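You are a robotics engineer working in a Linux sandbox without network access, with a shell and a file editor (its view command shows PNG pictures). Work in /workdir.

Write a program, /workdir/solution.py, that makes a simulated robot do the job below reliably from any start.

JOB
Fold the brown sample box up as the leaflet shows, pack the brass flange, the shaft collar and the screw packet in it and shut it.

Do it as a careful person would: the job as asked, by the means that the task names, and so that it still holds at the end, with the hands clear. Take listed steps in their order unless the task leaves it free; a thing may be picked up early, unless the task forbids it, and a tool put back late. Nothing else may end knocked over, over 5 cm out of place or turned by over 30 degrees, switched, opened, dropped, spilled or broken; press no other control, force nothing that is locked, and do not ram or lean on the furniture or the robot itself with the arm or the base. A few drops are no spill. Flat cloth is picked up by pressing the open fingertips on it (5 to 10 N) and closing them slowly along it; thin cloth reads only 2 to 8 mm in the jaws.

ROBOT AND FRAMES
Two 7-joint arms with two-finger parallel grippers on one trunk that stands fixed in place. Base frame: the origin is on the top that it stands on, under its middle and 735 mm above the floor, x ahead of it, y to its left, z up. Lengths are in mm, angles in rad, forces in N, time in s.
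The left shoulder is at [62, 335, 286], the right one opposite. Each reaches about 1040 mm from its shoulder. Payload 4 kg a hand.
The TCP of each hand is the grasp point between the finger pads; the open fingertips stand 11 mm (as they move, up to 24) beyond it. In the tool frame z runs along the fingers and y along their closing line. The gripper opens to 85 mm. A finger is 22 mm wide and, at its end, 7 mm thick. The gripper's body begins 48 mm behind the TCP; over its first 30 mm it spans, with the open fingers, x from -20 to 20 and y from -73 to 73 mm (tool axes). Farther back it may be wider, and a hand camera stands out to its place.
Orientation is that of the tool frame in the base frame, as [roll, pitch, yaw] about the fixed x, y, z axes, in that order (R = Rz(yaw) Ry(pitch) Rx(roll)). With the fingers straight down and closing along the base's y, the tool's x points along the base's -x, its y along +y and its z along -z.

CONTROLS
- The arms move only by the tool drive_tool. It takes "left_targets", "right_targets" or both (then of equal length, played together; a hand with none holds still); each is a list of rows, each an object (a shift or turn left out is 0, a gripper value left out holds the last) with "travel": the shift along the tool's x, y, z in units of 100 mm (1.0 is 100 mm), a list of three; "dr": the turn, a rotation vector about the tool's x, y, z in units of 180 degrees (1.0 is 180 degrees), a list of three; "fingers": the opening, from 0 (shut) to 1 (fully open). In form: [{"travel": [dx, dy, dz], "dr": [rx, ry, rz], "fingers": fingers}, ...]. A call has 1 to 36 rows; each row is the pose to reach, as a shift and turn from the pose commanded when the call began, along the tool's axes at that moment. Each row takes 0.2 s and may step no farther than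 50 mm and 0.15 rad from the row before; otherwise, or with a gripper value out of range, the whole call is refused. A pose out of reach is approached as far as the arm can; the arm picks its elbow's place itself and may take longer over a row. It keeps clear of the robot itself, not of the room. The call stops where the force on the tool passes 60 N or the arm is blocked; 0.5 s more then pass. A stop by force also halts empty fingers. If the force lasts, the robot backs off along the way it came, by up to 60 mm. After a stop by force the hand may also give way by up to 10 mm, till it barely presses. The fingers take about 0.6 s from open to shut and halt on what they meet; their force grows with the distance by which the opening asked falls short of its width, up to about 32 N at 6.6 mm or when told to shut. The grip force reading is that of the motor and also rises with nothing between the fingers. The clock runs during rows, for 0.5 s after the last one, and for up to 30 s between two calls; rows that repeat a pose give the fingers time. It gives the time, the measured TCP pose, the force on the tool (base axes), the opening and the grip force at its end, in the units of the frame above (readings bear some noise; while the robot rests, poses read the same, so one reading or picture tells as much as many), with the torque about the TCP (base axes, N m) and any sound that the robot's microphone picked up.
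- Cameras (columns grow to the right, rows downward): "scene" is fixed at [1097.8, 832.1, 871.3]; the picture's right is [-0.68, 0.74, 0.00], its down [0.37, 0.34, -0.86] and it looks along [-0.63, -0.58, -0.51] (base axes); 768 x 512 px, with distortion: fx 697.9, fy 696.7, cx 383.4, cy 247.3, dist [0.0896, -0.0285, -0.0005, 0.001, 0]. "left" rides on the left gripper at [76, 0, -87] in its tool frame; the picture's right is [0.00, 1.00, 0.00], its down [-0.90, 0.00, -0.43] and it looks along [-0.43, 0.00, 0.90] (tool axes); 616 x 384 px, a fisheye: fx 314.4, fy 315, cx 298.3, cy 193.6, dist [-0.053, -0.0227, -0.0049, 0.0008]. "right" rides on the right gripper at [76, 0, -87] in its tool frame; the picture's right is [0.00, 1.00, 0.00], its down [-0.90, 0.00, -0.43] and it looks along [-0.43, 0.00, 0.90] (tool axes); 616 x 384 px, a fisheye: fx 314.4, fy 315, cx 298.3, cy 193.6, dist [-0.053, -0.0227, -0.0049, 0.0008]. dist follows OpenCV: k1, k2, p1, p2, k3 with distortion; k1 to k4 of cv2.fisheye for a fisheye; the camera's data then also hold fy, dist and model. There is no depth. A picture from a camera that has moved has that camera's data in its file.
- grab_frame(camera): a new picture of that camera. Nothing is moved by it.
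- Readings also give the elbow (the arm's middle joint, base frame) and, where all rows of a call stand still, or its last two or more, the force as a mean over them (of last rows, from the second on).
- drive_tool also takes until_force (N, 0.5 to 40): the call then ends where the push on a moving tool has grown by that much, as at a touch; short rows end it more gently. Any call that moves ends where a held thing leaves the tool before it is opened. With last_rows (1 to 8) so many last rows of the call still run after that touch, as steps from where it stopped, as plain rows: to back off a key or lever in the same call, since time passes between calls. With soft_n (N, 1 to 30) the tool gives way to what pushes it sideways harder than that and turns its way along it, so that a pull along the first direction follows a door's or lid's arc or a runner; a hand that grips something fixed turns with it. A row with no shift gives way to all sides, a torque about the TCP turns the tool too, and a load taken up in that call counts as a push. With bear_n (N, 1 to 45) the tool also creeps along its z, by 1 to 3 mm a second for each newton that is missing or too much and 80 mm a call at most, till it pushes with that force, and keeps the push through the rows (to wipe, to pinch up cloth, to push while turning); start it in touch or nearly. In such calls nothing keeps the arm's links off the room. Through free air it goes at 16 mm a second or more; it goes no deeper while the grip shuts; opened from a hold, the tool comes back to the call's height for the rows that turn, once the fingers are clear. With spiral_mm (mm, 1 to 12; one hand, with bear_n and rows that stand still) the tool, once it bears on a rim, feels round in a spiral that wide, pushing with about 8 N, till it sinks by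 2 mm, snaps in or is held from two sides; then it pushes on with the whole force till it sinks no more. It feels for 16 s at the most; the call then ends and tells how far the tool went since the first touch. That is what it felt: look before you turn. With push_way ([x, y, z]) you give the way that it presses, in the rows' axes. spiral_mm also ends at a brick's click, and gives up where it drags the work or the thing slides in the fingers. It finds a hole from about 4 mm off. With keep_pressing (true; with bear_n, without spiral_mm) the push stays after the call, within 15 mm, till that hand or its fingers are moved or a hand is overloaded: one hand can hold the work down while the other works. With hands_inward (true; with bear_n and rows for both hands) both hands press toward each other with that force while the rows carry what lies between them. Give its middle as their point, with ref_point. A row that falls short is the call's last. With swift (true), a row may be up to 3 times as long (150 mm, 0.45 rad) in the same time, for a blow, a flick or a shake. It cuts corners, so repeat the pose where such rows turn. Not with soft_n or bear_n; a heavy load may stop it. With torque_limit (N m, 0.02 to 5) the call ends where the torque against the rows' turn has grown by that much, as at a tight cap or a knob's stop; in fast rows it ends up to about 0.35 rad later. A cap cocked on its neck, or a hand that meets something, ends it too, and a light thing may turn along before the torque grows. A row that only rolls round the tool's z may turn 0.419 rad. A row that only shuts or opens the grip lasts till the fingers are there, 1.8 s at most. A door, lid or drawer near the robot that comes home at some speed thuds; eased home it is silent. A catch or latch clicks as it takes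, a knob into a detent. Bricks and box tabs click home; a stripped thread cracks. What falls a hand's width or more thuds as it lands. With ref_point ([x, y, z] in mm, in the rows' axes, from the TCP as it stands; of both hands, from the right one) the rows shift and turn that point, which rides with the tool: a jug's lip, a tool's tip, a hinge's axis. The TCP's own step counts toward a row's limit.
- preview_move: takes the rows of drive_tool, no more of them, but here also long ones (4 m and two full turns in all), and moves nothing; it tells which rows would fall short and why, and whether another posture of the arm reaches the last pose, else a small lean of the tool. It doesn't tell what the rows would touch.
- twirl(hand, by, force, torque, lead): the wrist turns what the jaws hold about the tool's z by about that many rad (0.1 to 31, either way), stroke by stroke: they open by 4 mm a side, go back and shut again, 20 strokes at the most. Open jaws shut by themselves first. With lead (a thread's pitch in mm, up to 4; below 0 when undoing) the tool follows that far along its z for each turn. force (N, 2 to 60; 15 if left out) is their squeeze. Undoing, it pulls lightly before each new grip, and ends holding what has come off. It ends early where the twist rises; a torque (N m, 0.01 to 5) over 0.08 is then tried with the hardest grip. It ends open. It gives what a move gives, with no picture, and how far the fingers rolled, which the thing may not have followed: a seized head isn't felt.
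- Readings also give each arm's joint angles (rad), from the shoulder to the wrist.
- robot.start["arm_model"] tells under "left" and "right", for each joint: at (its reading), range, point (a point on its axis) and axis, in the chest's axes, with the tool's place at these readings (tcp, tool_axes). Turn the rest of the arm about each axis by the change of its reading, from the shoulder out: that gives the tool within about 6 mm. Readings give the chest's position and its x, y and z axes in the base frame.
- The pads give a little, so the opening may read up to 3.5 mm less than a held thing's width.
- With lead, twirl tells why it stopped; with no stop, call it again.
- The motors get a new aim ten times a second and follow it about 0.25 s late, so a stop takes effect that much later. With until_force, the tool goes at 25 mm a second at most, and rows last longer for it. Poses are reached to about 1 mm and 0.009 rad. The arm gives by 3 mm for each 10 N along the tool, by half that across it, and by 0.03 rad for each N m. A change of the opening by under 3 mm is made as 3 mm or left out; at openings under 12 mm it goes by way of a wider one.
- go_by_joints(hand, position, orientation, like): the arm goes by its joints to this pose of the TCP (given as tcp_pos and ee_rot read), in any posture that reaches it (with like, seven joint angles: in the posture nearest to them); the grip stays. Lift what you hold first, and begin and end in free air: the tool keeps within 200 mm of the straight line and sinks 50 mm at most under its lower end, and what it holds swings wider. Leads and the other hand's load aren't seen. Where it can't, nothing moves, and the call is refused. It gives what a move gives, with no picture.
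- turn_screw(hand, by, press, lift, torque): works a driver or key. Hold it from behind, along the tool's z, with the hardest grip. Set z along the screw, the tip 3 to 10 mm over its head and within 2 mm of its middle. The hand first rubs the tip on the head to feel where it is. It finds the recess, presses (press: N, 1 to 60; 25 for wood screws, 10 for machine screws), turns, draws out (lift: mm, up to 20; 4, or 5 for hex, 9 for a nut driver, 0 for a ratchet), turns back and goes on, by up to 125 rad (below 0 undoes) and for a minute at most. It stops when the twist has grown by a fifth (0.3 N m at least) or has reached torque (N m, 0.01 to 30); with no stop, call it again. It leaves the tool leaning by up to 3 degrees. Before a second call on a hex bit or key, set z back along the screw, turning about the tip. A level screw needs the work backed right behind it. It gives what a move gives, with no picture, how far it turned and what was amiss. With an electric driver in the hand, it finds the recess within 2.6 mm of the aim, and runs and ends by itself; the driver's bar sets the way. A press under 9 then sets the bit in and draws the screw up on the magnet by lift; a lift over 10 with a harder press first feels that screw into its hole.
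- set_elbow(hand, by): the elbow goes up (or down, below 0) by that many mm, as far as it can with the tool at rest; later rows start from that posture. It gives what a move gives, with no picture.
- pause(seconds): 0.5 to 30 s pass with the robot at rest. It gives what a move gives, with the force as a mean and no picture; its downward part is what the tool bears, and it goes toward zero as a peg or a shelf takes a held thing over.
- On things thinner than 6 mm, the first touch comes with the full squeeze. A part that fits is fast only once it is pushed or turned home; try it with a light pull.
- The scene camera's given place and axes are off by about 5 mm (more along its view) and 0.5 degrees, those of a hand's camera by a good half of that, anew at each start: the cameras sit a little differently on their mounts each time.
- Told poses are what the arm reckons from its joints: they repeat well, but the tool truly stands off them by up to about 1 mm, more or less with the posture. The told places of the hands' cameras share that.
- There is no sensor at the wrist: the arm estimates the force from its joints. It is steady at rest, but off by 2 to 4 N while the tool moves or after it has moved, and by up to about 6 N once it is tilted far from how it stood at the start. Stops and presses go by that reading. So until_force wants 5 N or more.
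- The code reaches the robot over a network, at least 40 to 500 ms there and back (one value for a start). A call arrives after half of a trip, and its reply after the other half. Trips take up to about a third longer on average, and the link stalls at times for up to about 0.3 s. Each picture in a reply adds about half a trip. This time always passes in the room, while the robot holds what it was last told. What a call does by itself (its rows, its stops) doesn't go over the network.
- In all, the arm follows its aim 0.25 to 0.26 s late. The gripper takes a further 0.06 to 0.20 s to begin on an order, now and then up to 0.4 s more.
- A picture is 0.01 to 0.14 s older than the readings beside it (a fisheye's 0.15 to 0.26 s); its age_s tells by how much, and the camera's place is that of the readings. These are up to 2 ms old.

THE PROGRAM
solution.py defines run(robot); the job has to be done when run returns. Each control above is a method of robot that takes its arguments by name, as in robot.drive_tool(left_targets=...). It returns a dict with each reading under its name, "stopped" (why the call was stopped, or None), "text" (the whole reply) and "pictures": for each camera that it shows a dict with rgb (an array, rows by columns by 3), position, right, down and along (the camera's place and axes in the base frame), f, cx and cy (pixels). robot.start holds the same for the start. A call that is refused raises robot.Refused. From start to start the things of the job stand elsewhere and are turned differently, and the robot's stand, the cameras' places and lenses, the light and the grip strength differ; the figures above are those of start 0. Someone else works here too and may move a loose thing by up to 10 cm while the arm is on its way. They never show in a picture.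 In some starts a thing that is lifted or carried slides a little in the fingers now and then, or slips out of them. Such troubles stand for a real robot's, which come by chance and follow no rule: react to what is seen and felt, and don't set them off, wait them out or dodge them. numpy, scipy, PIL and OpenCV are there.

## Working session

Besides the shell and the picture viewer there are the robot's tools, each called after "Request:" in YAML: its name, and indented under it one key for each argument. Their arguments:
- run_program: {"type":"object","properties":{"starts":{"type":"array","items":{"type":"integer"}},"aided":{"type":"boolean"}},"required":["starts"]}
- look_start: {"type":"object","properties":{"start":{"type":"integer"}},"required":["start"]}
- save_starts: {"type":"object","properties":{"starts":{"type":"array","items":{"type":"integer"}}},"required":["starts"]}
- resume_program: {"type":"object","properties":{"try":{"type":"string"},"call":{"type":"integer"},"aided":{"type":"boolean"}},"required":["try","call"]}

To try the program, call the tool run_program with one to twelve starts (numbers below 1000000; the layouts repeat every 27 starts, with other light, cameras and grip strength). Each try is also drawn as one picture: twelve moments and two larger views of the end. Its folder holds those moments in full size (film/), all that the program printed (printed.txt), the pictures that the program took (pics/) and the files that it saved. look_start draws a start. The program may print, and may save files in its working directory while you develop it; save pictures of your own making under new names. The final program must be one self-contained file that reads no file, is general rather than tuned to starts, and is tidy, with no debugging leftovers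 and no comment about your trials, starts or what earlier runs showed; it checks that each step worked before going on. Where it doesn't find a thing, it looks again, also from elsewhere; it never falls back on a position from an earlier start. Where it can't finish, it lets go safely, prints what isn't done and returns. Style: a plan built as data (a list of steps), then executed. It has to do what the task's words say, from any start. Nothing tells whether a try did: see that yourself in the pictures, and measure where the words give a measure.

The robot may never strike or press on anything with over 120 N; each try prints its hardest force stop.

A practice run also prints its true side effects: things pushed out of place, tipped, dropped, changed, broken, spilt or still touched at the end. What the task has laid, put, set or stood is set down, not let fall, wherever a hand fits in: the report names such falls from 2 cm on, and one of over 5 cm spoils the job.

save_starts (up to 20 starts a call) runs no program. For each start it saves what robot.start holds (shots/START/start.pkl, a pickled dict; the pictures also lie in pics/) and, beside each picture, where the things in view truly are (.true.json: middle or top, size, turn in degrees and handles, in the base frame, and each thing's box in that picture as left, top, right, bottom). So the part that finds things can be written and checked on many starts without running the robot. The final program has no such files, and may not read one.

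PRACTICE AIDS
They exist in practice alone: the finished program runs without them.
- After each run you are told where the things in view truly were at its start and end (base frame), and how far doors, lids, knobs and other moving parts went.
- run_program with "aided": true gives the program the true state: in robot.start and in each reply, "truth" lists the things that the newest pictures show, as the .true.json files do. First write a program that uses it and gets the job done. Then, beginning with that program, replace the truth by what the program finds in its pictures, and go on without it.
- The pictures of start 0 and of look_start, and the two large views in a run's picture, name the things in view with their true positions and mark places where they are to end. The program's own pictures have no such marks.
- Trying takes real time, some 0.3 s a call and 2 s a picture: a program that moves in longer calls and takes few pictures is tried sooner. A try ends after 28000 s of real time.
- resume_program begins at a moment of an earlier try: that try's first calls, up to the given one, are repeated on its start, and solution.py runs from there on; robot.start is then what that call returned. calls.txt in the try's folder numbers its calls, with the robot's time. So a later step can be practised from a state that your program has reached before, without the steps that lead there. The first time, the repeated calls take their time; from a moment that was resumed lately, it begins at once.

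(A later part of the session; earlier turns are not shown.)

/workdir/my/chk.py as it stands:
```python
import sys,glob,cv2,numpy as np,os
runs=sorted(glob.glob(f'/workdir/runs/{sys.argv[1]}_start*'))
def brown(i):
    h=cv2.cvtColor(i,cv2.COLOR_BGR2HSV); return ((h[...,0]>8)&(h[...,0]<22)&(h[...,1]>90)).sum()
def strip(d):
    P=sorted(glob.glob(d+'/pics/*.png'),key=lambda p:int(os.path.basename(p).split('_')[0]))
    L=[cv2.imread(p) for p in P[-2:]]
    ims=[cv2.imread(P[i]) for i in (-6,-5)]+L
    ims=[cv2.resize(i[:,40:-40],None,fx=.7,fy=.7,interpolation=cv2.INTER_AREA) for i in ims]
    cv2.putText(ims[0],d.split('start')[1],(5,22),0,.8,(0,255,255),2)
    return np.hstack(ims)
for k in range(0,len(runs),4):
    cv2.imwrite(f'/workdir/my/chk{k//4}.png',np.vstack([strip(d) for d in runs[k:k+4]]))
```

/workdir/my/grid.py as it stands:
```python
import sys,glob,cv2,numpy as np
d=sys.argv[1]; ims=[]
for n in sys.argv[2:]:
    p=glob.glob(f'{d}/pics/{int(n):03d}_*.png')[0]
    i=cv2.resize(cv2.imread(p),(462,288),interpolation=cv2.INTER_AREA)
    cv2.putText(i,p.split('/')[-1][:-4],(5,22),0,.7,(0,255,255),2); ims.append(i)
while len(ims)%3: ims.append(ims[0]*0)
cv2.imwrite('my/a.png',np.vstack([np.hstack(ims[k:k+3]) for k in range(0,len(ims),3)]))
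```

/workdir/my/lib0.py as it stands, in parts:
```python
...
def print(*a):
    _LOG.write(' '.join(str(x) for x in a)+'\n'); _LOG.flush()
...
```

Request:
resume_program:
  try: "129_start218"
  call: 56
  aided: true

```text
start 218: the program ran to its end; ended at 160 s after 1 calls; force stops 0; side effects: none; picture: runs/130_start218/film.png
truly, at the start (base frame, mm): brown sample box middle [140.0, 100.0, 2.0], turned -108.0 degrees; brass flange middle [140.0, 266.0, 9.0], turned -169.0 degrees; brown sample box inside top [141.0, 99.0, 3.0], turned -108.0 degrees; shaft collar middle [258.0, 243.0, 9.0], turned 76.0 degrees; screw packet middle [27.0, -156.0, 9.0], turned 79.0 degrees; brown sample box lid flap middle [366.0, 26.0, 2.0], turned to 0.0 degrees (shut 90.0, open 0.0); brown sample box lid middle [295.0, 49.0, 2.0], turned to -0.0 degrees (shut 90.0, open 0.0); brown sample box left lid wing middle [325.0, 133.0, 2.0], turned to 0.0 degrees (shut 90.0, open 0.0); brown sample box right lid wing middle [270.0, -36.0, 2.0], turned to 0.0 degrees (shut 90.0, open 0.0); brown sample box back wall middle [220.0, 74.0, 2.0], turned to -0.0 degrees (shut 90.0, open 0.0); brown sample box left back ear middle [250.0, 168.0, 2.0], turned to 0.0 degrees (shut 90.0, open 0.0); brown sample box right back ear middle [189.0, -20.0, 2.0], turned to 0.0 degrees (shut 90.0, open 0.0); brown sample box left side middle [170.0, 194.0, 2.0], turned to -0.0 degrees (shut 90.0, open 0.0); brown sample box right side middle [109.0, 6.0, 2.0], turned to -0.0 degrees (shut 90.0, open 0.0); leaflet middle [364.0, -336.0, 133.0], turned -98.0 degrees; brown sample box front wall middle [60.0, 126.0, 2.0], turned to -0.0 degrees (shut 90.0, open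 0.0)
truly, at the end (base frame, mm): brown sample box middle [140.0, 100.0, 2.0], turned -108.0 degrees; brass flange middle [86.0, 316.0, 9.0], turned -162.0 degrees; brown sample box inside top [141.0, 99.0, 3.0], turned -108.0 degrees; shaft collar middle [350.0, 382.0, 9.0], turned -136.0 degrees; screw packet middle [27.0, -156.0, 9.0], turned 79.0 degrees; brown sample box left side middle [170.0, 194.0, 2.0], turned to -0.0 degrees (shut 90.0, open 0.0); brown sample box left front ear middle [88.0, 221.0, 2.0], turned to -0.0 degrees (shut 90.0, open 0.0); brown sample box left back ear middle [250.0, 168.0, 2.0], turned to 0.0 degrees (shut 90.0, open 0.0); brown sample box front wall middle [60.0, 126.0, 2.0], turned to -0.0 degrees (shut 90.0, open 0.0); brown sample box wall top middle [35.0, 134.0, 2.0], turned to -0.0 degrees (shut 90.0, open 0.0); brown sample box inner wall middle [11.0, 142.0, 2.0], turned to 0.0 degrees (shut 90.0, open 0.0); brown sample box back wall middle [220.0, 74.0, 2.0], turned to -0.0 degrees (shut 90.0, open 0.0); brown sample box left lid wing middle [325.0, 133.0, 2.0], turned to 0.0 degrees (shut 90.0, open 0.0); brown sample box right front ear middle [27.0, 33.0, 2.0], turned to -0.0 degrees (shut 90.0, open 0.0); brown sample box right side middle [109.0, 6.0, 2.0], turned to -0.0 degrees (shut 90.0, open 0.0); brown sample box lid middle [295.0, 49.0, 2.0], turned to -0.0 degrees (shut 90.0, open 0.0)
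truly, parts that move: brown sample box lid flap turns from 90 (shut) to 0 (open) degrees: 0 at the start, 0 to 0 on the way, 0 at the end; brown sample box lid turns from 90 (shut) to 0 (open) degrees: -0 at the start, -0 to -0 on the way, -0 at the end; brown sample box left lid wing turns from 90 (shut) to 0 (open) degrees: 0 at the start, 0 to 0 on the way, 0 at the end; brown sample box right lid wing turns from 90 (shut) to 0 (open) degrees: 0 at the start, 0 to 0 on the way, 0 at the end; brown sample box back wall turns from 90 (shut) to 0 (open) degrees: -0 at the start, -0 to -0 on the way, -0 at the end; brown sample box left back ear turns from 90 (shut) to 0 (open) degrees: 0 at the start, 0 to 0 on the way, 0 at the end; brown sample box right back ear turns from 90 (shut) to 0 (open) degrees: 0 at the start, 0 to 0 on the way, 0 at the end; brown sample box left side turns from 90 (shut) to 0 (open) degrees: -0 at the start, -0 to -0 on the way, -0 at the end
left_tcp_pos [144.5, 257.1, 33.2]
left_opening 54.1
left_wrist_force [-0.5, -0.8, 0.4]
left_ee_rot [3.141, 0.701, -0.784]
[('brass flange', None)]
```

```bash
cd /workdir && cp my/solution_129.py solution.py; ls -t runs | head -2
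```

```text
130_start218
129_start215
```

```bash
cd /workdir && cmp solution.py my/solution_129.py && python my/chk.py 129; ls -la my/chk*.png
```

```text
-rw-r--r-- 1 agent agent 2117957 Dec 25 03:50 my/chk0.png
-rw-r--r-- 1 agent agent 1106410 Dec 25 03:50 my/chk1.png
-rw-r--r-- 1 agent agent 1245699 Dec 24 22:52 my/chk2.png
```

View /workdir/my/chk0.png

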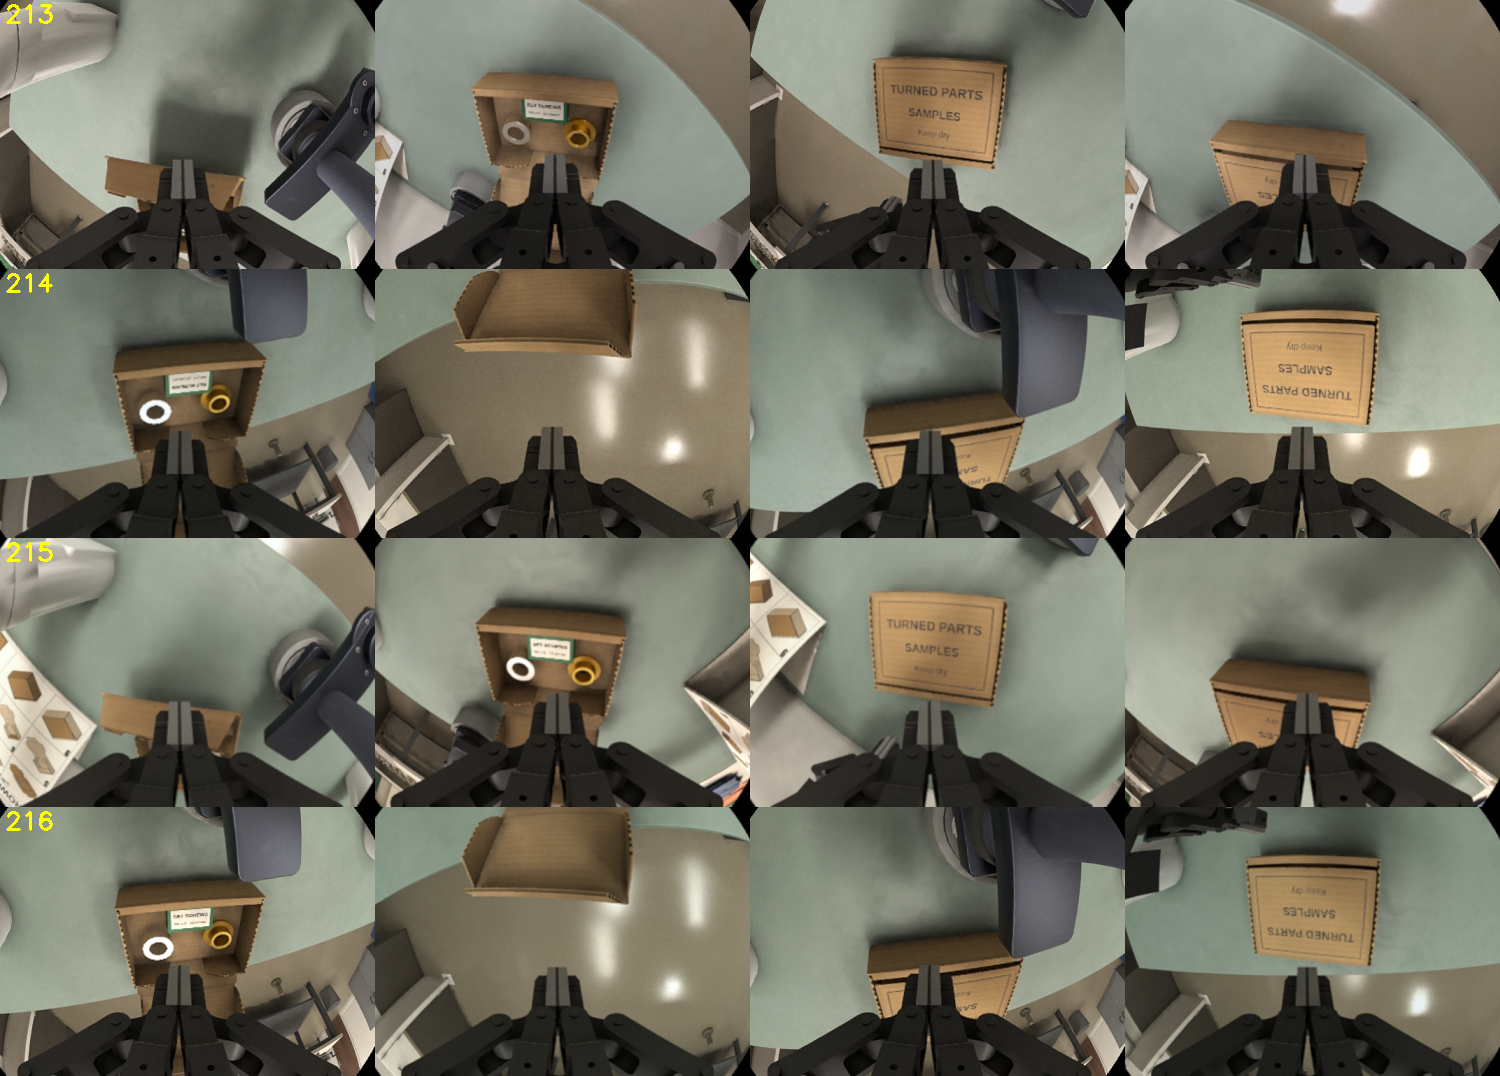

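View /workdir/my/chk1.png

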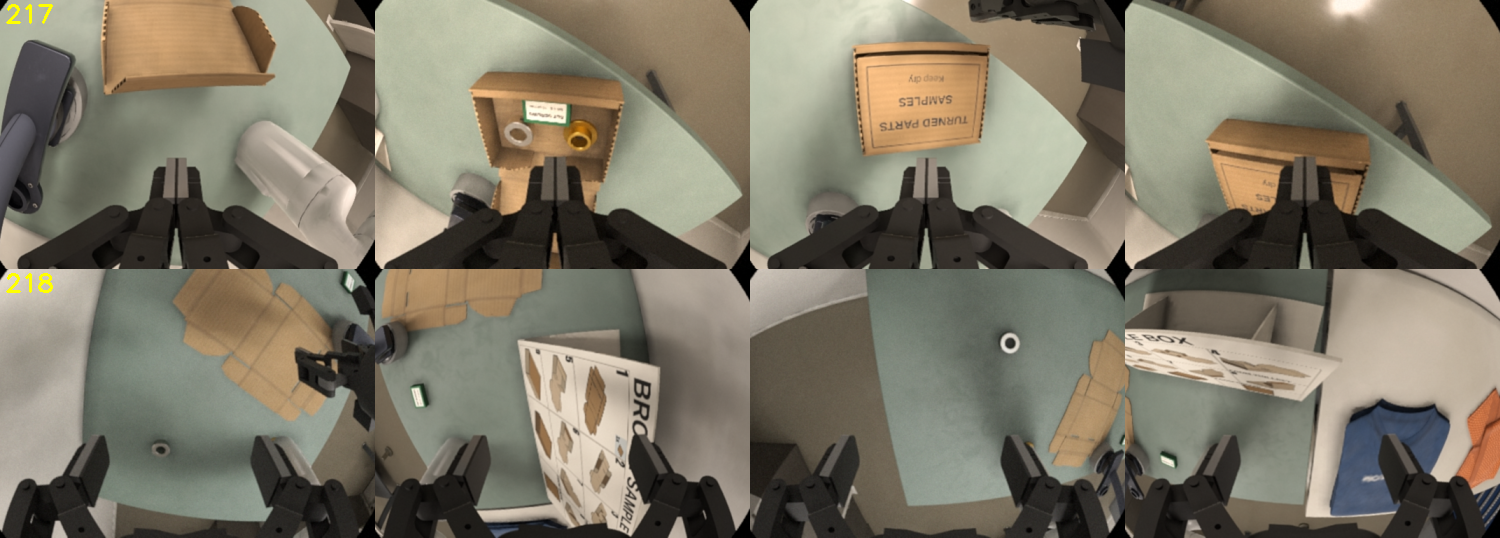

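Request:
run_program:
  starts: [219,220,221,222,223,224]

```text
start 219: the program ran to its end; ended at 1218 s after 518 calls; force stops 0; side effects: none; picture: runs/131_start219/film.png
truly, at the start (base frame, mm): brown sample box middle [227.0, 26.0, 2.0], turned 111.0 degrees; brass flange middle [173.0, -150.0, 9.0], turned -31.0 degrees; brown sample box inside top [225.0, 25.0, 3.0], turned 111.0 degrees; shaft collar middle [159.0, -221.0, 9.0], turned -161.0 degrees; screw packet middle [236.0, 214.0, 9.0], turned -5.0 degrees; brown sample box inner wall middle [354.0, 74.0, 2.0], turned to -0.0 degrees (shut 90.0, open 0.0); brown sample box wall top middle [330.0, 65.0, 2.0], turned to -0.0 degrees (shut 90.0, open 0.0); brown sample box front wall middle [306.0, 56.0, 2.0], turned to -0.0 degrees (shut 90.0, open 0.0); brown sample box right front ear middle [273.0, 149.0, 2.0], turned to -0.0 degrees (shut 90.0, open 0.0); brown sample box left front ear middle [343.0, -36.0, 2.0], turned to -0.0 degrees (shut 90.0, open 0.0); brown sample box left side middle [262.0, -67.0, 2.0], turned to -0.0 degrees (shut 90.0, open 0.0); brown sample box right side middle [192.0, 119.0, 2.0], turned to -0.0 degrees (shut 90.0, open 0.0); brown sample box left back ear middle [184.0, -96.0, 2.0], turned to 0.0 degrees (shut 90.0, open 0.0); brown sample box back wall middle [148.0, -4.0, 2.0], turned to -0.0 degrees (shut 90.0, open 0.0); brown sample box right back ear middle [114.0, 89.0, 2.0], turned to 0.0 degrees (shut 90.0, open 0.0)
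truly, at the end (base frame, mm): brown sample box inside top [247.0, -38.0, 3.0], turned 120.0 degrees; folded blue t-shirt middle [168.0, 814.0, 29.0], turned 91.0 degrees
truly, parts that move: brown sample box inner wall turns from 90 (shut) to 0 (open) degrees: -0 at the start, -1.5 to 127.4 on the way, 86.9 at the end; brown sample box wall top turns from 90 (shut) to 0 (open) degrees: -0 at the start, -0 to 95.8 on the way, 92.2 at the end; brown sample box front wall turns from 90 (shut) to 0 (open) degrees: -0 at the start, -0.2 to 90.7 on the way, 89.4 at the end; brown sample box right front ear turns from 90 (shut) to 0 (open) degrees: -0 at the start, -34.3 to 166.9 on the way, 89.6 at the end; brown sample box left front ear turns from 90 (shut) to 0 (open) degrees: -0 at the start, -57.8 to 166.1 on the way, 89.6 at the end; brown sample box left side turns from 90 (shut) to 0 (open) degrees: -0 at the start, -0 to 154.2 on the way, 91.1 at the end; brown sample box right side turns from 90 (shut) to 0 (open) degrees: -0 at the start, -0 to 147.9 on the way, 89.8 at the end; brown sample box left back ear turns from 90 (shut) to 0 (open) degrees: 0 at the start, -57.8 to 165.1 on the way, 87.5 at the end
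Trying to fold the right side: the right hand was stopped: stopped in row 8 (right hand): the held thing left the tool; the commanded pose is now the measured one.
Trying to fold the right side: the right hand was stopped: stopped in row 16 (right hand): the held thing left the tool; the commanded pose is now the measured one.
The box is folded, packed and shut.

start 220: the program ran to its end; ended at 1041 s after 495 calls; force stops 1, the hardest at 60 N; side effects: none; picture: runs/131_start220/film.png
truly, at the start (base frame, mm): brown sample box middle [178.0, 102.0, 2.0], turned 110.0 degrees; brass flange middle [58.0, -161.0, 9.0], turned -27.0 degrees; brown sample box inside top [177.0, 102.0, 3.0], turned 110.0 degrees; shaft collar middle [216.0, -102.0, 9.0], turned 99.0 degrees; screw packet middle [224.0, 360.0, 9.0], turned 56.0 degrees; brown sample box left front ear middle [294.0, 40.0, 2.0], turned to -0.0 degrees (shut 90.0, open 0.0); brown sample box left side middle [213.0, 9.0, 2.0], turned to -0.0 degrees (shut 90.0, open 0.0); brown sample box inner wall middle [306.0, 150.0, 2.0], turned to 0.0 degrees (shut 90.0, open 0.0); brown sample box right front ear middle [225.0, 225.0, 2.0], turned to -0.0 degrees (shut 90.0, open 0.0); brown sample box wall top middle [282.0, 141.0, 2.0], turned to -0.0 degrees (shut 90.0, open 0.0); brown sample box front wall middle [257.0, 132.0, 2.0], turned to -0.0 degrees (shut 90.0, open 0.0); brown sample box left back ear middle [134.0, -19.0, 2.0], turned to 0.0 degrees (shut 90.0, open 0.0); brown sample box right side middle [144.0, 195.0, 2.0], turned to -0.0 degrees (shut 90.0, open 0.0); brown sample box back wall middle [99.0, 73.0, 2.0], turned to -0.0 degrees (shut 90.0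, open 0.0); brown sample box left lid wing middle [53.0, -38.0, 2.0], turned to 0.0 degrees (shut 90.0, open 0.0)
truly, at the end (base frame, mm): 
truly, parts that move: brown sample box left front ear turns from 90 (shut) to 0 (open) degrees: -0 at the start, -55.9 to 166.3 on the way, 89.6 at the end; brown sample box left side turns from 90 (shut) to 0 (open) degrees: -0 at the start, -0 to 153.6 on the way, 90.1 at the end; brown sample box inner wall turns from 90 (shut) to 0 (open) degrees: 0 at the start, -3.8 to 108.8 on the way, 86.2 at the end; brown sample box right front ear turns from 90 (shut) to 0 (open) degrees: -0 at the start, -56.2 to 165.2 on the way, 89.6 at the end; brown sample box wall top turns from 90 (shut) to 0 (open) degrees: -0 at the start, -0 to 97.4 on the way, 92.9 at the end; brown sample box front wall turns from 90 (shut) to 0 (open) degrees: -0 at the start, -0.2 to 90.6 on the way, 89.4 at the end; brown sample box left back ear turns from 90 (shut) to 0 (open) degrees: 0 at the start, -55.8 to 167.3 on the way, 89.4 at the end; brown sample box right side turns from 90 (shut) to 0 (open) degrees: -0 at the start, -0 to 153.7 on the way, 90.1 at the end
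Trying to fold the right side: the screw packet has been moved.
Trying to pack the screw packet: the left hand was stopped: stopped in row 1 (left hand): the force on the tool passed its limit at 60 N (the readings are from after the stop); the commanded pose is now the measured one.
The box is folded, packed and shut.

start 221: the program ran to its end; ended at 1087 s after 518 calls; force stops 0; side effects: none; picture: runs/131_start221/film.png
truly, at the start (base frame, mm): brown sample box middle [138.0, -71.0, 2.0], turned 105.0 degrees; brass flange middle [256.0, -202.0, 9.0], turned -86.0 degrees; brown sample box inside top [137.0, -72.0, 3.0], turned 105.0 degrees; shaft collar middle [173.0, -244.0, 9.0], turned 64.0 degrees; screw packet middle [225.0, 199.0, 9.0], turned -160.0 degrees; brown sample box inner wall middle [269.0, -36.0, 2.0], turned to 0.0 degrees (shut 90.0, open 0.0); brown sample box wall top middle [245.0, -42.0, 2.0], turned to -0.0 degrees (shut 90.0, open 0.0); brown sample box left front ear middle [248.0, -144.0, 2.0], turned to -0.0 degrees (shut 90.0, open 0.0)
truly, at the end (base frame, mm): brown sample box inside top [245.0, -36.0, 3.0], turned 119.0 degrees; folded blue t-shirt middle [168.0, 814.0, 29.0], turned 91.0 degrees
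truly, parts that move: brown sample box inner wall turns from 90 (shut) to 0 (open) degrees: 0 at the start, -2.6 to 110.3 on the way, 86.4 at the end; brown sample box wall top turns from 90 (shut) to 0 (open) degrees: -0 at the start, -0 to 97.1 on the way, 92.7 at the end; brown sample box left front ear turns from 90 (shut) to 0 (open) degrees: -0 at the start, -53.9 to 166.7 on the way, 89.6 at the end; brown sample box right front ear turns from 90 (shut) to 0 (open) degrees: -0 at the start, -34 to 166.3 on the way, 89.6 at the end; brown sample box front wall turns from 90 (shut) to 0 (open) degrees: -0 at the start, -0.2 to 90.7 on the way, 89.4 at the end; brown sample box right side turns from 90 (shut) to 0 (open) degrees: -0 at the start, -0 to 147.9 on the way, 89.9 at the end; brown sample box left side turns from 90 (shut) to 0 (open) degrees: -0 at the start, -0 to 153 on the way, 89.9 at the end; brown sample box left back ear turns from 90 (shut) to 0 (open) degrees: 0 at the start, -53.9 to 164.2 on the way, 86.1 at the end
Trying to pack the brass flange: the right hand was stopped: stopped in row 1 (right hand): the held thing left the tool; the commanded pose is now the measured one.
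The box is folded, packed and shut.

start 222: the program ran to its end; ended at 1241 s after 503 calls; force stops 0; side effects: none; picture: runs/131_start222/film.png
truly, at the start (base frame, mm): brown sample box middle [181.0, 64.0, 2.0], turned 82.0 degrees; brass flange middle [194.0, -85.0, 9.0], turned -107.0 degrees; brown sample box inside top [179.0, 64.0, 3.0], turned 82.0 degrees; shaft collar middle [86.0, -210.0, 9.0], turned 151.0 degrees; screw packet middle [244.0, 263.0, 9.0], turned -117.0 degrees; brown sample box right front ear middle [280.0, 150.0, 2.0], turned to -0.0 degrees (shut 90.0, open 0.0); brown sample box inner wall middle [315.0, 45.0, 2.0], turned to 0.0 degrees (shut 90.0, open 0.0); brown sample box wall top middle [290.0, 49.0, 2.0], turned to -0.0 degrees (shut 90.0, open 0.0); brown sample box right side middle [194.0, 162.0, 2.0], turned to -0.0 degrees (shut 90.0, open 0.0); brown sample box front wall middle [264.0, 52.0, 2.0], turned to -0.0 degrees (shut 90.0, open 0.0); brown sample box left front ear middle [253.0, -46.0, 2.0], turned to -0.0 degrees (shut 90.0, open 0.0); brown sample box right back ear middle [112.0, 173.0, 2.0], turned to 0.0 degrees (shut 90.0, open 0.0); brown sample box back wall middle [97.0, 75.0, 2.0], turned to -0.0 degrees (shut 90.0, open 0.0); brown sample box left side middle [167.0, -34.0, 2.0], turned to -0.0 degrees (shut 90.0, open 0.0)
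truly, at the end (base frame, mm): brown sample box middle [179.0, 60.0, 2.0], turned -82.0 degrees; brown sample box inside top [181.0, 61.0, 3.0], turned -82.0 degrees
truly, parts that move: brown sample box right front ear turns from 90 (shut) to 0 (open) degrees: -0 at the start, -56.3 to 166.9 on the way, 89.6 at the end; brown sample box inner wall turns from 90 (shut) to 0 (open) degrees: 0 at the start, -1.6 to 115.4 on the way, 86.5 at the end; brown sample box wall top turns from 90 (shut) to 0 (open) degrees: -0 at the start, -0 to 95.8 on the way, 92.5 at the end; brown sample box right side turns from 90 (shut) to 0 (open) degrees: -0 at the start, -0 to 153.7 on the way, 91.5 at the end; brown sample box front wall turns from 90 (shut) to 0 (open) degrees: -0 at the start, -0.1 to 90.6 on the way, 89.4 at the end; brown sample box left front ear turns from 90 (shut) to 0 (open) degrees: -0 at the start, -40.4 to 167.4 on the way, 89.6 at the end; brown sample box right back ear turns from 90 (shut) to 0 (open) degrees: 0 at the start, -56.3 to 165.7 on the way, 89.4 at the end; brown sample box back wall turns from 90 (shut) to 0 (open) degrees: -0 at the start, -1.2 to 90.8 on the way, 87.8 at the end
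The box is folded, packed and shut.

start 223: the program ran to its end; ended at 1218 s after 519 calls; force stops 0; side effects: none; picture: runs/131_start223/film.png
truly, at the start (base frame, mm): brown sample box middle [147.0, 6.0, 2.0], turned 65.0 degrees; brass flange middle [101.0, -209.0, 9.0], turned 139.0 degrees; brown sample box inside top [145.0, 7.0, 3.0], turned 65.0 degrees; shaft collar middle [204.0, -166.0, 9.0], turned 90.0 degrees; screw packet middle [182.0, 304.0, 9.0], turned -94.0 degrees; brown sample box right front ear middle [268.0, 59.0, 2.0], turned to -0.0 degrees (shut 90.0, open 0.0); brown sample box inner wall middle [269.0, -52.0, 2.0], turned to -0.0 degrees (shut 90.0, open 0.0); brown sample box wall top middle [246.0, -41.0, 2.0], turned to -0.0 degrees (shut 90.0, open 0.0); brown sample box front wall middle [223.0, -30.0, 2.0], turned to -0.0 degrees (shut 90.0, open 0.0); brown sample box left front ear middle [183.0, -120.0, 2.0], turned to -0.0 degrees (shut 90.0, open 0.0); brown sample box right side middle [189.0, 96.0, 2.0], turned to -0.0 degrees (shut 90.0, open 0.0)
truly, at the end (base frame, mm): 
truly, parts that move: brown sample box right front ear turns from 90 (shut) to 0 (open) degrees: -0 at the start, -57.6 to 164.9 on the way, 89.6 at the end; brown sample box inner wall turns from 90 (shut) to 0 (open) degrees: -0 at the start, -5.1 to 108.3 on the way, 86.1 at the end; brown sample box wall top turns from 90 (shut) to 0 (open) degrees: -0 at the start, -0 to 98.2 on the way, 93 at the end; brown sample box front wall turns from 90 (shut) to 0 (open) degrees: -0 at the start, -0.2 to 90.6 on the way, 89.4 at the end; brown sample box left front ear turns from 90 (shut) to 0 (open)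 degrees: -0 at the start, -64.4 to 165.6 on the way, 89.6 at the end; brown sample box right side turns from 90 (shut) to 0 (open) degrees: -0 at the start, -0 to 154.1 on the way, 91.2 at the end; brown sample box left side turns from 90 (shut) to 0 (open) degrees: -0 at the start, -0 to 156.2 on the way, 90.3 at the end; brown sample box right back ear turns from 90 (shut) to 0 (open) degrees: 0 at the start, -57.6 to 166.6 on the way, 89.4 at the end
The box is folded, packed and shut.

start 224: the program ran to its end; ended at 1093 s after 500 calls; force stops 0; side effects: none; picture: runs/131_start224/film.png
truly, at the start (base frame, mm): brown sample box middle [204.0, -133.0, 2.0], turned 116.0 degrees; brass flange middle [309.0, -309.0, 9.0], turned 55.0 degrees; brown sample box inside top [203.0, -134.0, 3.0], turned 116.0 degrees; shaft collar middle [211.0, -305.0, 9.0], turned 28.0 degrees; screw packet middle [282.0, 153.0, 9.0], turned -96.0 degrees; brown sample box inner wall middle [327.0, -75.0, 2.0], turned to 0.0 degrees (shut 90.0, open 0.0); brown sample box wall top middle [304.0, -86.0, 2.0], turned to -0.0 degrees (shut 90.0, open 0.0); brown sample box front wall middle [280.0, -97.0, 2.0], turned to -0.0 degrees (shut 90.0, open 0.0); brown sample box left front ear middle [325.0, -185.0, 2.0], turned to -0.0 degrees (shut 90.0, open 0.0); brown sample box right front ear middle [240.0, -7.0, 2.0], turned to -0.0 degrees (shut 90.0, open 0.0); brown sample box left side middle [247.0, -223.0, 2.0], turned to -0.0 degrees (shut 90.0, open 0.0); brown sample box right side middle [162.0, -44.0, 2.0], turned to -0.0 degrees (shut 90.0, open 0.0); brown sample box back wall middle [128.0, -170.0, 2.0], turned to -0.0 degrees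 (shut 90.0, open 0.0); brown sample box left back ear middle [172.0, -259.0, 2.0], turned to 0.0 degrees (shut 90.0, open 0.0); brown sample box right back ear middle [86.0, -80.0, 2.0], turned to 0.0 degrees (shut 90.0, open 0.0)
truly, at the end (base frame, mm): brown sample box inside top [246.0, -37.0, 3.0], turned 120.0 degrees; folded blue t-shirt middle [218.0, 714.0, 29.0], turned 91.0 degrees; folded blue t-shirt middle [211.0, 722.0, 9.0], turned 89.0 degrees
truly, parts that move: brown sample box inner wall turns from 90 (shut) to 0 (open) degrees: 0 at the start, 0 to 135.8 on the way, 88.1 at the end; brown sample box wall top turns from 90 (shut) to 0 (open) degrees: -0 at the start, -1.2 to 95.8 on the way, 91 at the end; brown sample box front wall turns from 90 (shut) to 0 (open) degrees: -0 at the start, -0 to 90.7 on the way, 89.4 at the end; brown sample box left front ear turns from 90 (shut) to 0 (open) degrees: -0 at the start, -57.4 to 166.2 on the way, 89.6 at the end; brown sample box right front ear turns from 90 (shut) to 0 (open) degrees: -0 at the start, -35.3 to 166.8 on the way, 89.6 at the end; brown sample box left side turns from 90 (shut) to 0 (open) degrees: -0 at the start, -0 to 154.1 on the way, 91.5 at the end; brown sample box right side turns from 90 (shut) to 0 (open) degrees: -0 at the start, -0 to 148.2 on the way, 89.8 at the end; brown sample box back wall turns from 90 (shut) to 0 (open) degrees: -0 at the start, -1.5 to 90.7 on the way, 87.7 at the end
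Trying to fold the right side: the screw packet is not rightly in the fingers.
Trying to pack the shaft collar: the right hand was stopped: stopped in row 7 (right hand): the held thing left the tool; the commanded pose is now the measured one.
The box is folded, packed and shut.
```

```bash
cd /workdir; python my/chk.py 131; grep -v " drive_tool$\| grab_frame$\| set_elbow$" runs/131_start220/calls.txt | cut -c1-220 | tail -12; ls runs/131_start220
```

```text
5 17.2 s go_by_joints
15 41.9 s go_by_joints
104 276.3 s pause
137 357.2 s pause
227 528.2 s pause
281 644.5 s pause
300 681.2 s pause
320 723.0 s pause
379 826.1 s pause
480 978.5 s pause
488 1017.4 s pause
490 1024.5 s pause
calls.txt
film
film.png
pics
printed.txt
solution.py
```

View /workdir/my/chk0.png

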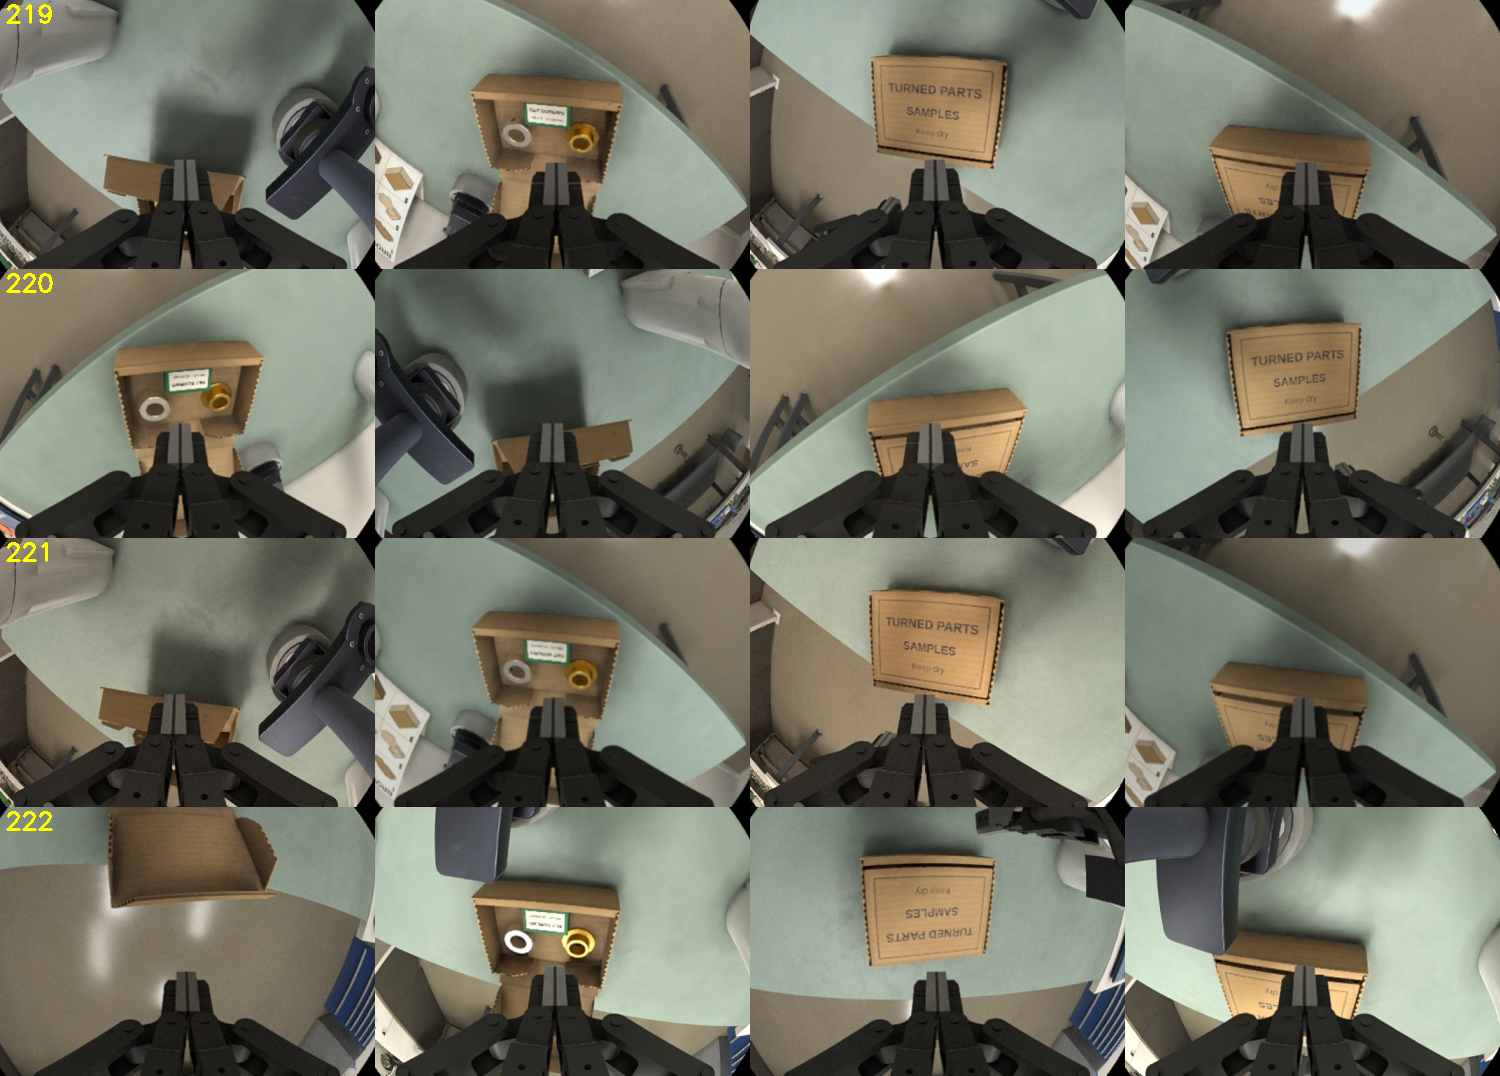

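View /workdir/my/chk1.png

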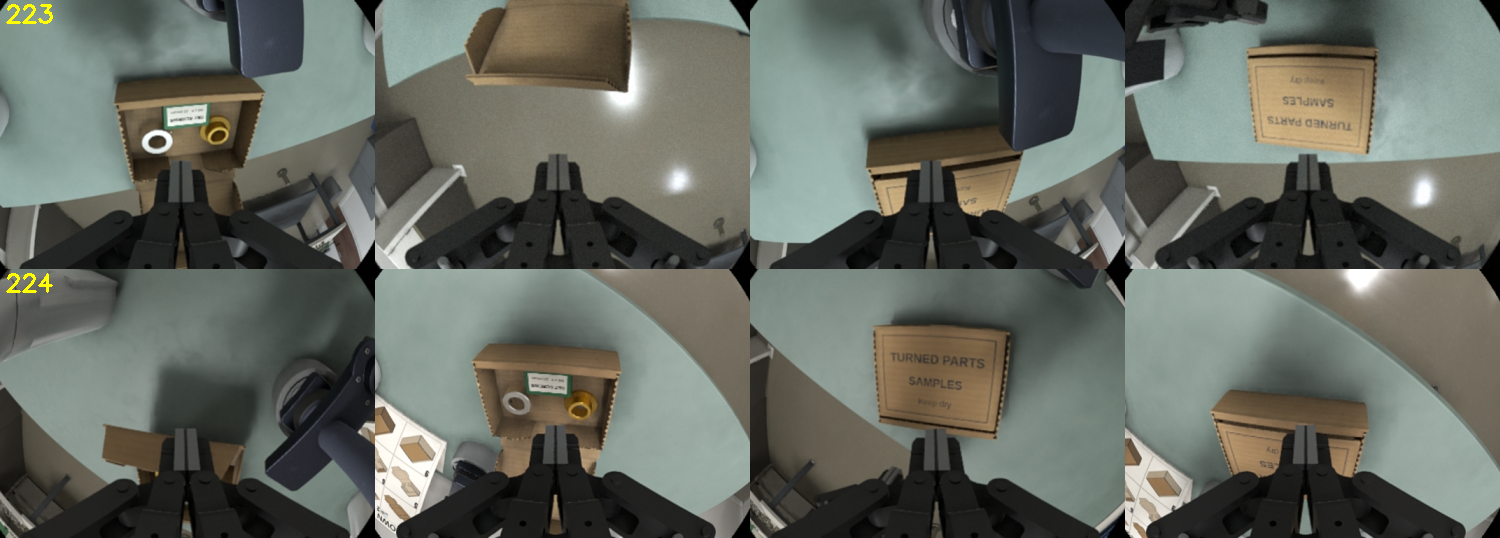

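```bash
cd /workdir && sed -n 425,478p runs/131_start220/calls.txt | awk '{printf "%s:%s:%s  ", $1,$2,substr($4,1,5)}'; echo; ls runs/131_start220/pics | grep png | tail -22 | tr '\n' ' '; echo; grep -n "def set_down" -A16 src/*.py | cut -c1-150; grep -n "def lower" -A12 src/*.py | cut -c1-150;  grep -n "def grip" -A10 src/*.py | cut -c1-150
```

```text
425:879.8:drive  426:879.9:grab_  427:880.0:grab_  428:880.1:grab_  429:883.5:drive  430:886.3:drive  431:886.4:grab_  432:887.2:drive  433:888.8:drive  434:890.1:drive  435:890.8:drive  436:891.8:drive  437:893.5:drive  438:898.5:drive  439:898.6:grab_  440:900.7:drive  441:903.5:drive  442:903.5:grab_  443:906.8:drive  444:906.9:grab_  445:909.0:drive  446:912.6:drive  447:912.6:grab_  448:913.5:drive  449:915.1:drive  450:916.7:drive  451:917.5:drive  452:921.5:drive  453:922.9:drive  454:923.6:drive  455:923.7:grab_  456:923.8:grab_  457:930.1:drive  458:930.1:grab_  459:930.3:grab_  460:931.3:drive  461:932.6:drive  462:934.0:drive  463:935.0:drive  464:936.1:drive  465:936.2:grab_  466:936.4:grab_  467:936.5:grab_  468:940.9:drive  469:943.6:drive  470:946.2:set_e  471:946.2:grab_  472:946.4:grab_  473:948.7:drive  474:950.5:drive  475:950.5:grab_  476:950.7:grab_  477:952.2:drive  478:955.2:drive  
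459_right.png 465_right.png 466_left.png 467_right.png 471_left.png 479_left.png 482_right.png 484_left.png 487_right.png 495_left.png 496_right.png 498_left.png 499_right.png 506_right.png 507_left.png 508_right.png 512_left.png 513_right.png 516_left.png 517_right.png 533_left.png 534_right.png 
src/f_room.py:161:    def set_down(self, hand, depth):
src/f_room.py-162-        self.lower(hand, depth)
src/f_room.py-163-        self.load[hand] = np.zeros((0, 4))
src/f_room.py-164-        self.move(hand, [self.told[hand]._replace(gap=min(self.measured(hand).gap + 9, 85))] * 3)
src/f_room.py-165-
src/f_room.py-166-    def wait(self, seconds):
src/f_room.py-167-        self.call("pause", seconds=seconds)
src/f_room.py-168-
src/f_room.py-169-    def picture(self, camera):
src/f_room.py-170-        return self.robot.grab_frame(camera=camera)["pictures"][camera]
src/f_room.py-171-
src/f_room.py-172-    def balls(self, hand, pose=None, load=None):
src/f_room.py-173-        pose, load = pose or self.told[hand], self.load[hand] if load is None else load
src/f_room.py-174-        return np.r_[arm_balls(hand, pose), np.c_[pose.p + load[:, :3] @ pose.R.T, load[:, 3]]]
src/f_room.py-175-
src/f_room.py-176-    def leeway(self, hand, poses, load=None):
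src/f_room.py-177-        """Least distances along the poses, one for each kind of leeway; only a load minds the table's edge."""
src/f_room.py:157:    def lower(self, hand, depth):
src/f_room.py-158-        """Lower the load by depth, or until it touches."""
src/f_room.py-159-        self.move(hand, [raised(self.told[hand], -depth)], step=4, until_force=12)
src/f_room.py-160-
src/f_room.py-161-    def set_down(self, hand, depth):
src/f_room.py-162-        self.lower(hand, depth)
src/f_room.py-163-        self.load[hand] = np.zeros((0, 4))
src/f_room.py-164-        self.move(hand, [self.told[hand]._replace(gap=min(self.measured(hand).gap + 9, 85))] * 3)
src/f_room.py-165-
src/f_room.py-166-    def wait(self, seconds):
src/f_room.py-167-        self.call("pause", seconds=seconds)
src/f_room.py-168-
src/f_room.py-169-    def picture(self, camera):
src/dev.py:60:def grip(s,h,g):
src/dev.py-61-    r=_grip(s,h,g)
src/dev.py-62-    if g==0: log('  grip',D['calls'],h,r,s.reply[h+'_gripper_force'],tip_of(s.measured(h)),s.reply[h+'_wrist_force'])
src/dev.py-63-    return r
src/dev.py-64-Arms.grip=grip
src/dev.py-65-def before(name,text):
src/dev.py-66-    f=getattr(Job,name)
src/dev.py-67-    def g(s,*a): log('  '+name,D['calls'],text(s,*a)); return f(s,*a)
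src/dev.py-68-    setattr(Job,name,g)
src/dev.py-69-before('transfer',lambda s,n,g,a,b,fl=0:f'{n[6:]} {g.hand} lean {g.lean} w {g.width} {a} -> {b}')
src/dev.py-70-_gone=Job.box_is_gone
--
src/f_room.py:148:    def grip(self, hand, gap):
src/f_room.py-149-        self.move(hand, [self.told[hand]._replace(gap=gap)])
src/f_room.py-150-        return self.reply[hand + "_opening"]
src/f_room.py-151-
src/f_room.py-152-    def press(self, hand, force):
src/f_room.py-153-        """Bear straight down and keep that push until this hand is moved."""
src/f_room.py-154-        pose = self.told[hand]
src/f_room.py-155-        self.move(hand, [pose] * 6, bear_n=force, keep_pressing=True, push_way=(pose.R.T @ -UP).tolist())
src/f_room.py-156-
src/f_room.py-157-    def lower(self, hand, depth):
src/f_room.py-158-        """Lower the load by depth, or until it touches."""
```

```bash
cd /workdir && python - <<'EOF'
import glob
calls=[l.split()[0] for l in open('runs/131_start220/calls.txt') if 'grab_frame' in l]
pics=sorted(p.split('/')[-1] for p in glob.glob('runs/131_start220/pics/*.png'))[3:]
print(len(calls),len(pics))
print([(c,p) for c,p in zip(calls[::-1],pics[::-1]) if 425<int(c)<450])
EOF
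python my/grid.py runs/131_start220 466 471 479 482 484 487
```

```text
127 127
[('447', '487_right.png'), ('444', '484_left.png'), ('442', '482_right.png'), ('439', '479_left.png'), ('431', '471_left.png'), ('428', '467_right.png'), ('427', '466_left.png'), ('426', '465_right.png')]
```

View /workdir/my/a.png

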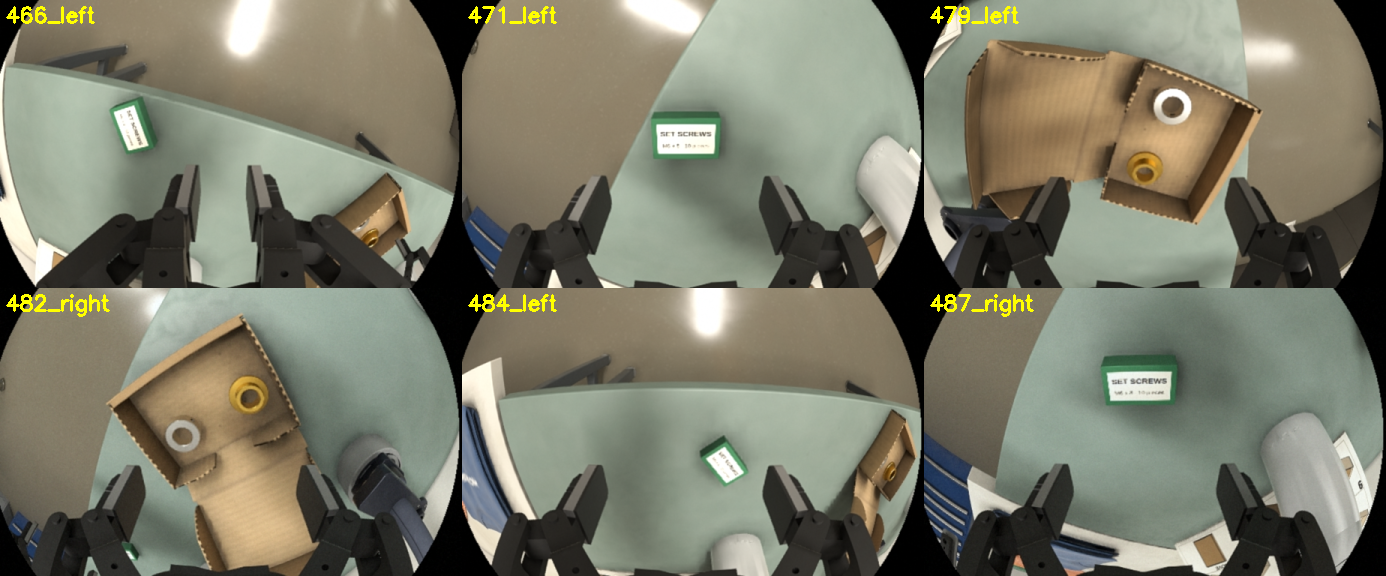

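```bash
cd /workdir && cmp solution.py runs/131_start224/solution.py && cmp solution.py runs/129_start213/solution.py && echo identical; grep -n -i -E "open\(|pickle|truth|imwrite|\.save|start [0-9]|debug|TODO" solution.py; grep -n "^import\|^from" solution.py; tail -32 solution.py
```

```text
identical
8:import re
9:from collections import namedtuple
10:from itertools import product, takewhile
12:import cv2
13:import numpy as np
14:from scipy import ndimage, sparse
15:from scipy.optimize import least_squares
16:from scipy.sparse.csgraph import dijkstra
17:from scipy.spatial.transform import Rotation
    ("check the cameras", Job.calibrate),
    ("choose where to fold", Job.lay_out),
    *[(f"fold the {FOLDS[k].name}", Job.fold, k) for k in range(RIGHTING)],
    ("set the box back on its floor", Job.fold, RIGHTING),
    ("bring the tray within reach", Job.bring, PACKING),
    *[(f"pack the {name}", Job.pack, name) for name in ITEMS],
    ("shut the lid", Job.fold, LID),
    ("take the hands away", Job.stand_back),
]


def attempt_step(job, what, step, *arguments):
    """Do one step of the plan; after any trouble, let go, look again and begin it anew."""
    for attempt in range(TRIES):
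        try:
            if attempt:
                job.recover()
            step(job, *arguments)
            return True
        except (Trouble, ValueError, cv2.error) as trouble:
            print(f"Trying to {what}: {trouble}.")
    return False


def run(robot):
    job = Job(robot)
    for number, entry in enumerate(PLAN):
        if not attempt_step(job, *entry):
            attempt_step(job, "let go", Job.let_go)
            print("Not done:", "; ".join(entry[0] for entry in PLAN[number:]))
            return
    print("The box is folded, packed and shut.")
```

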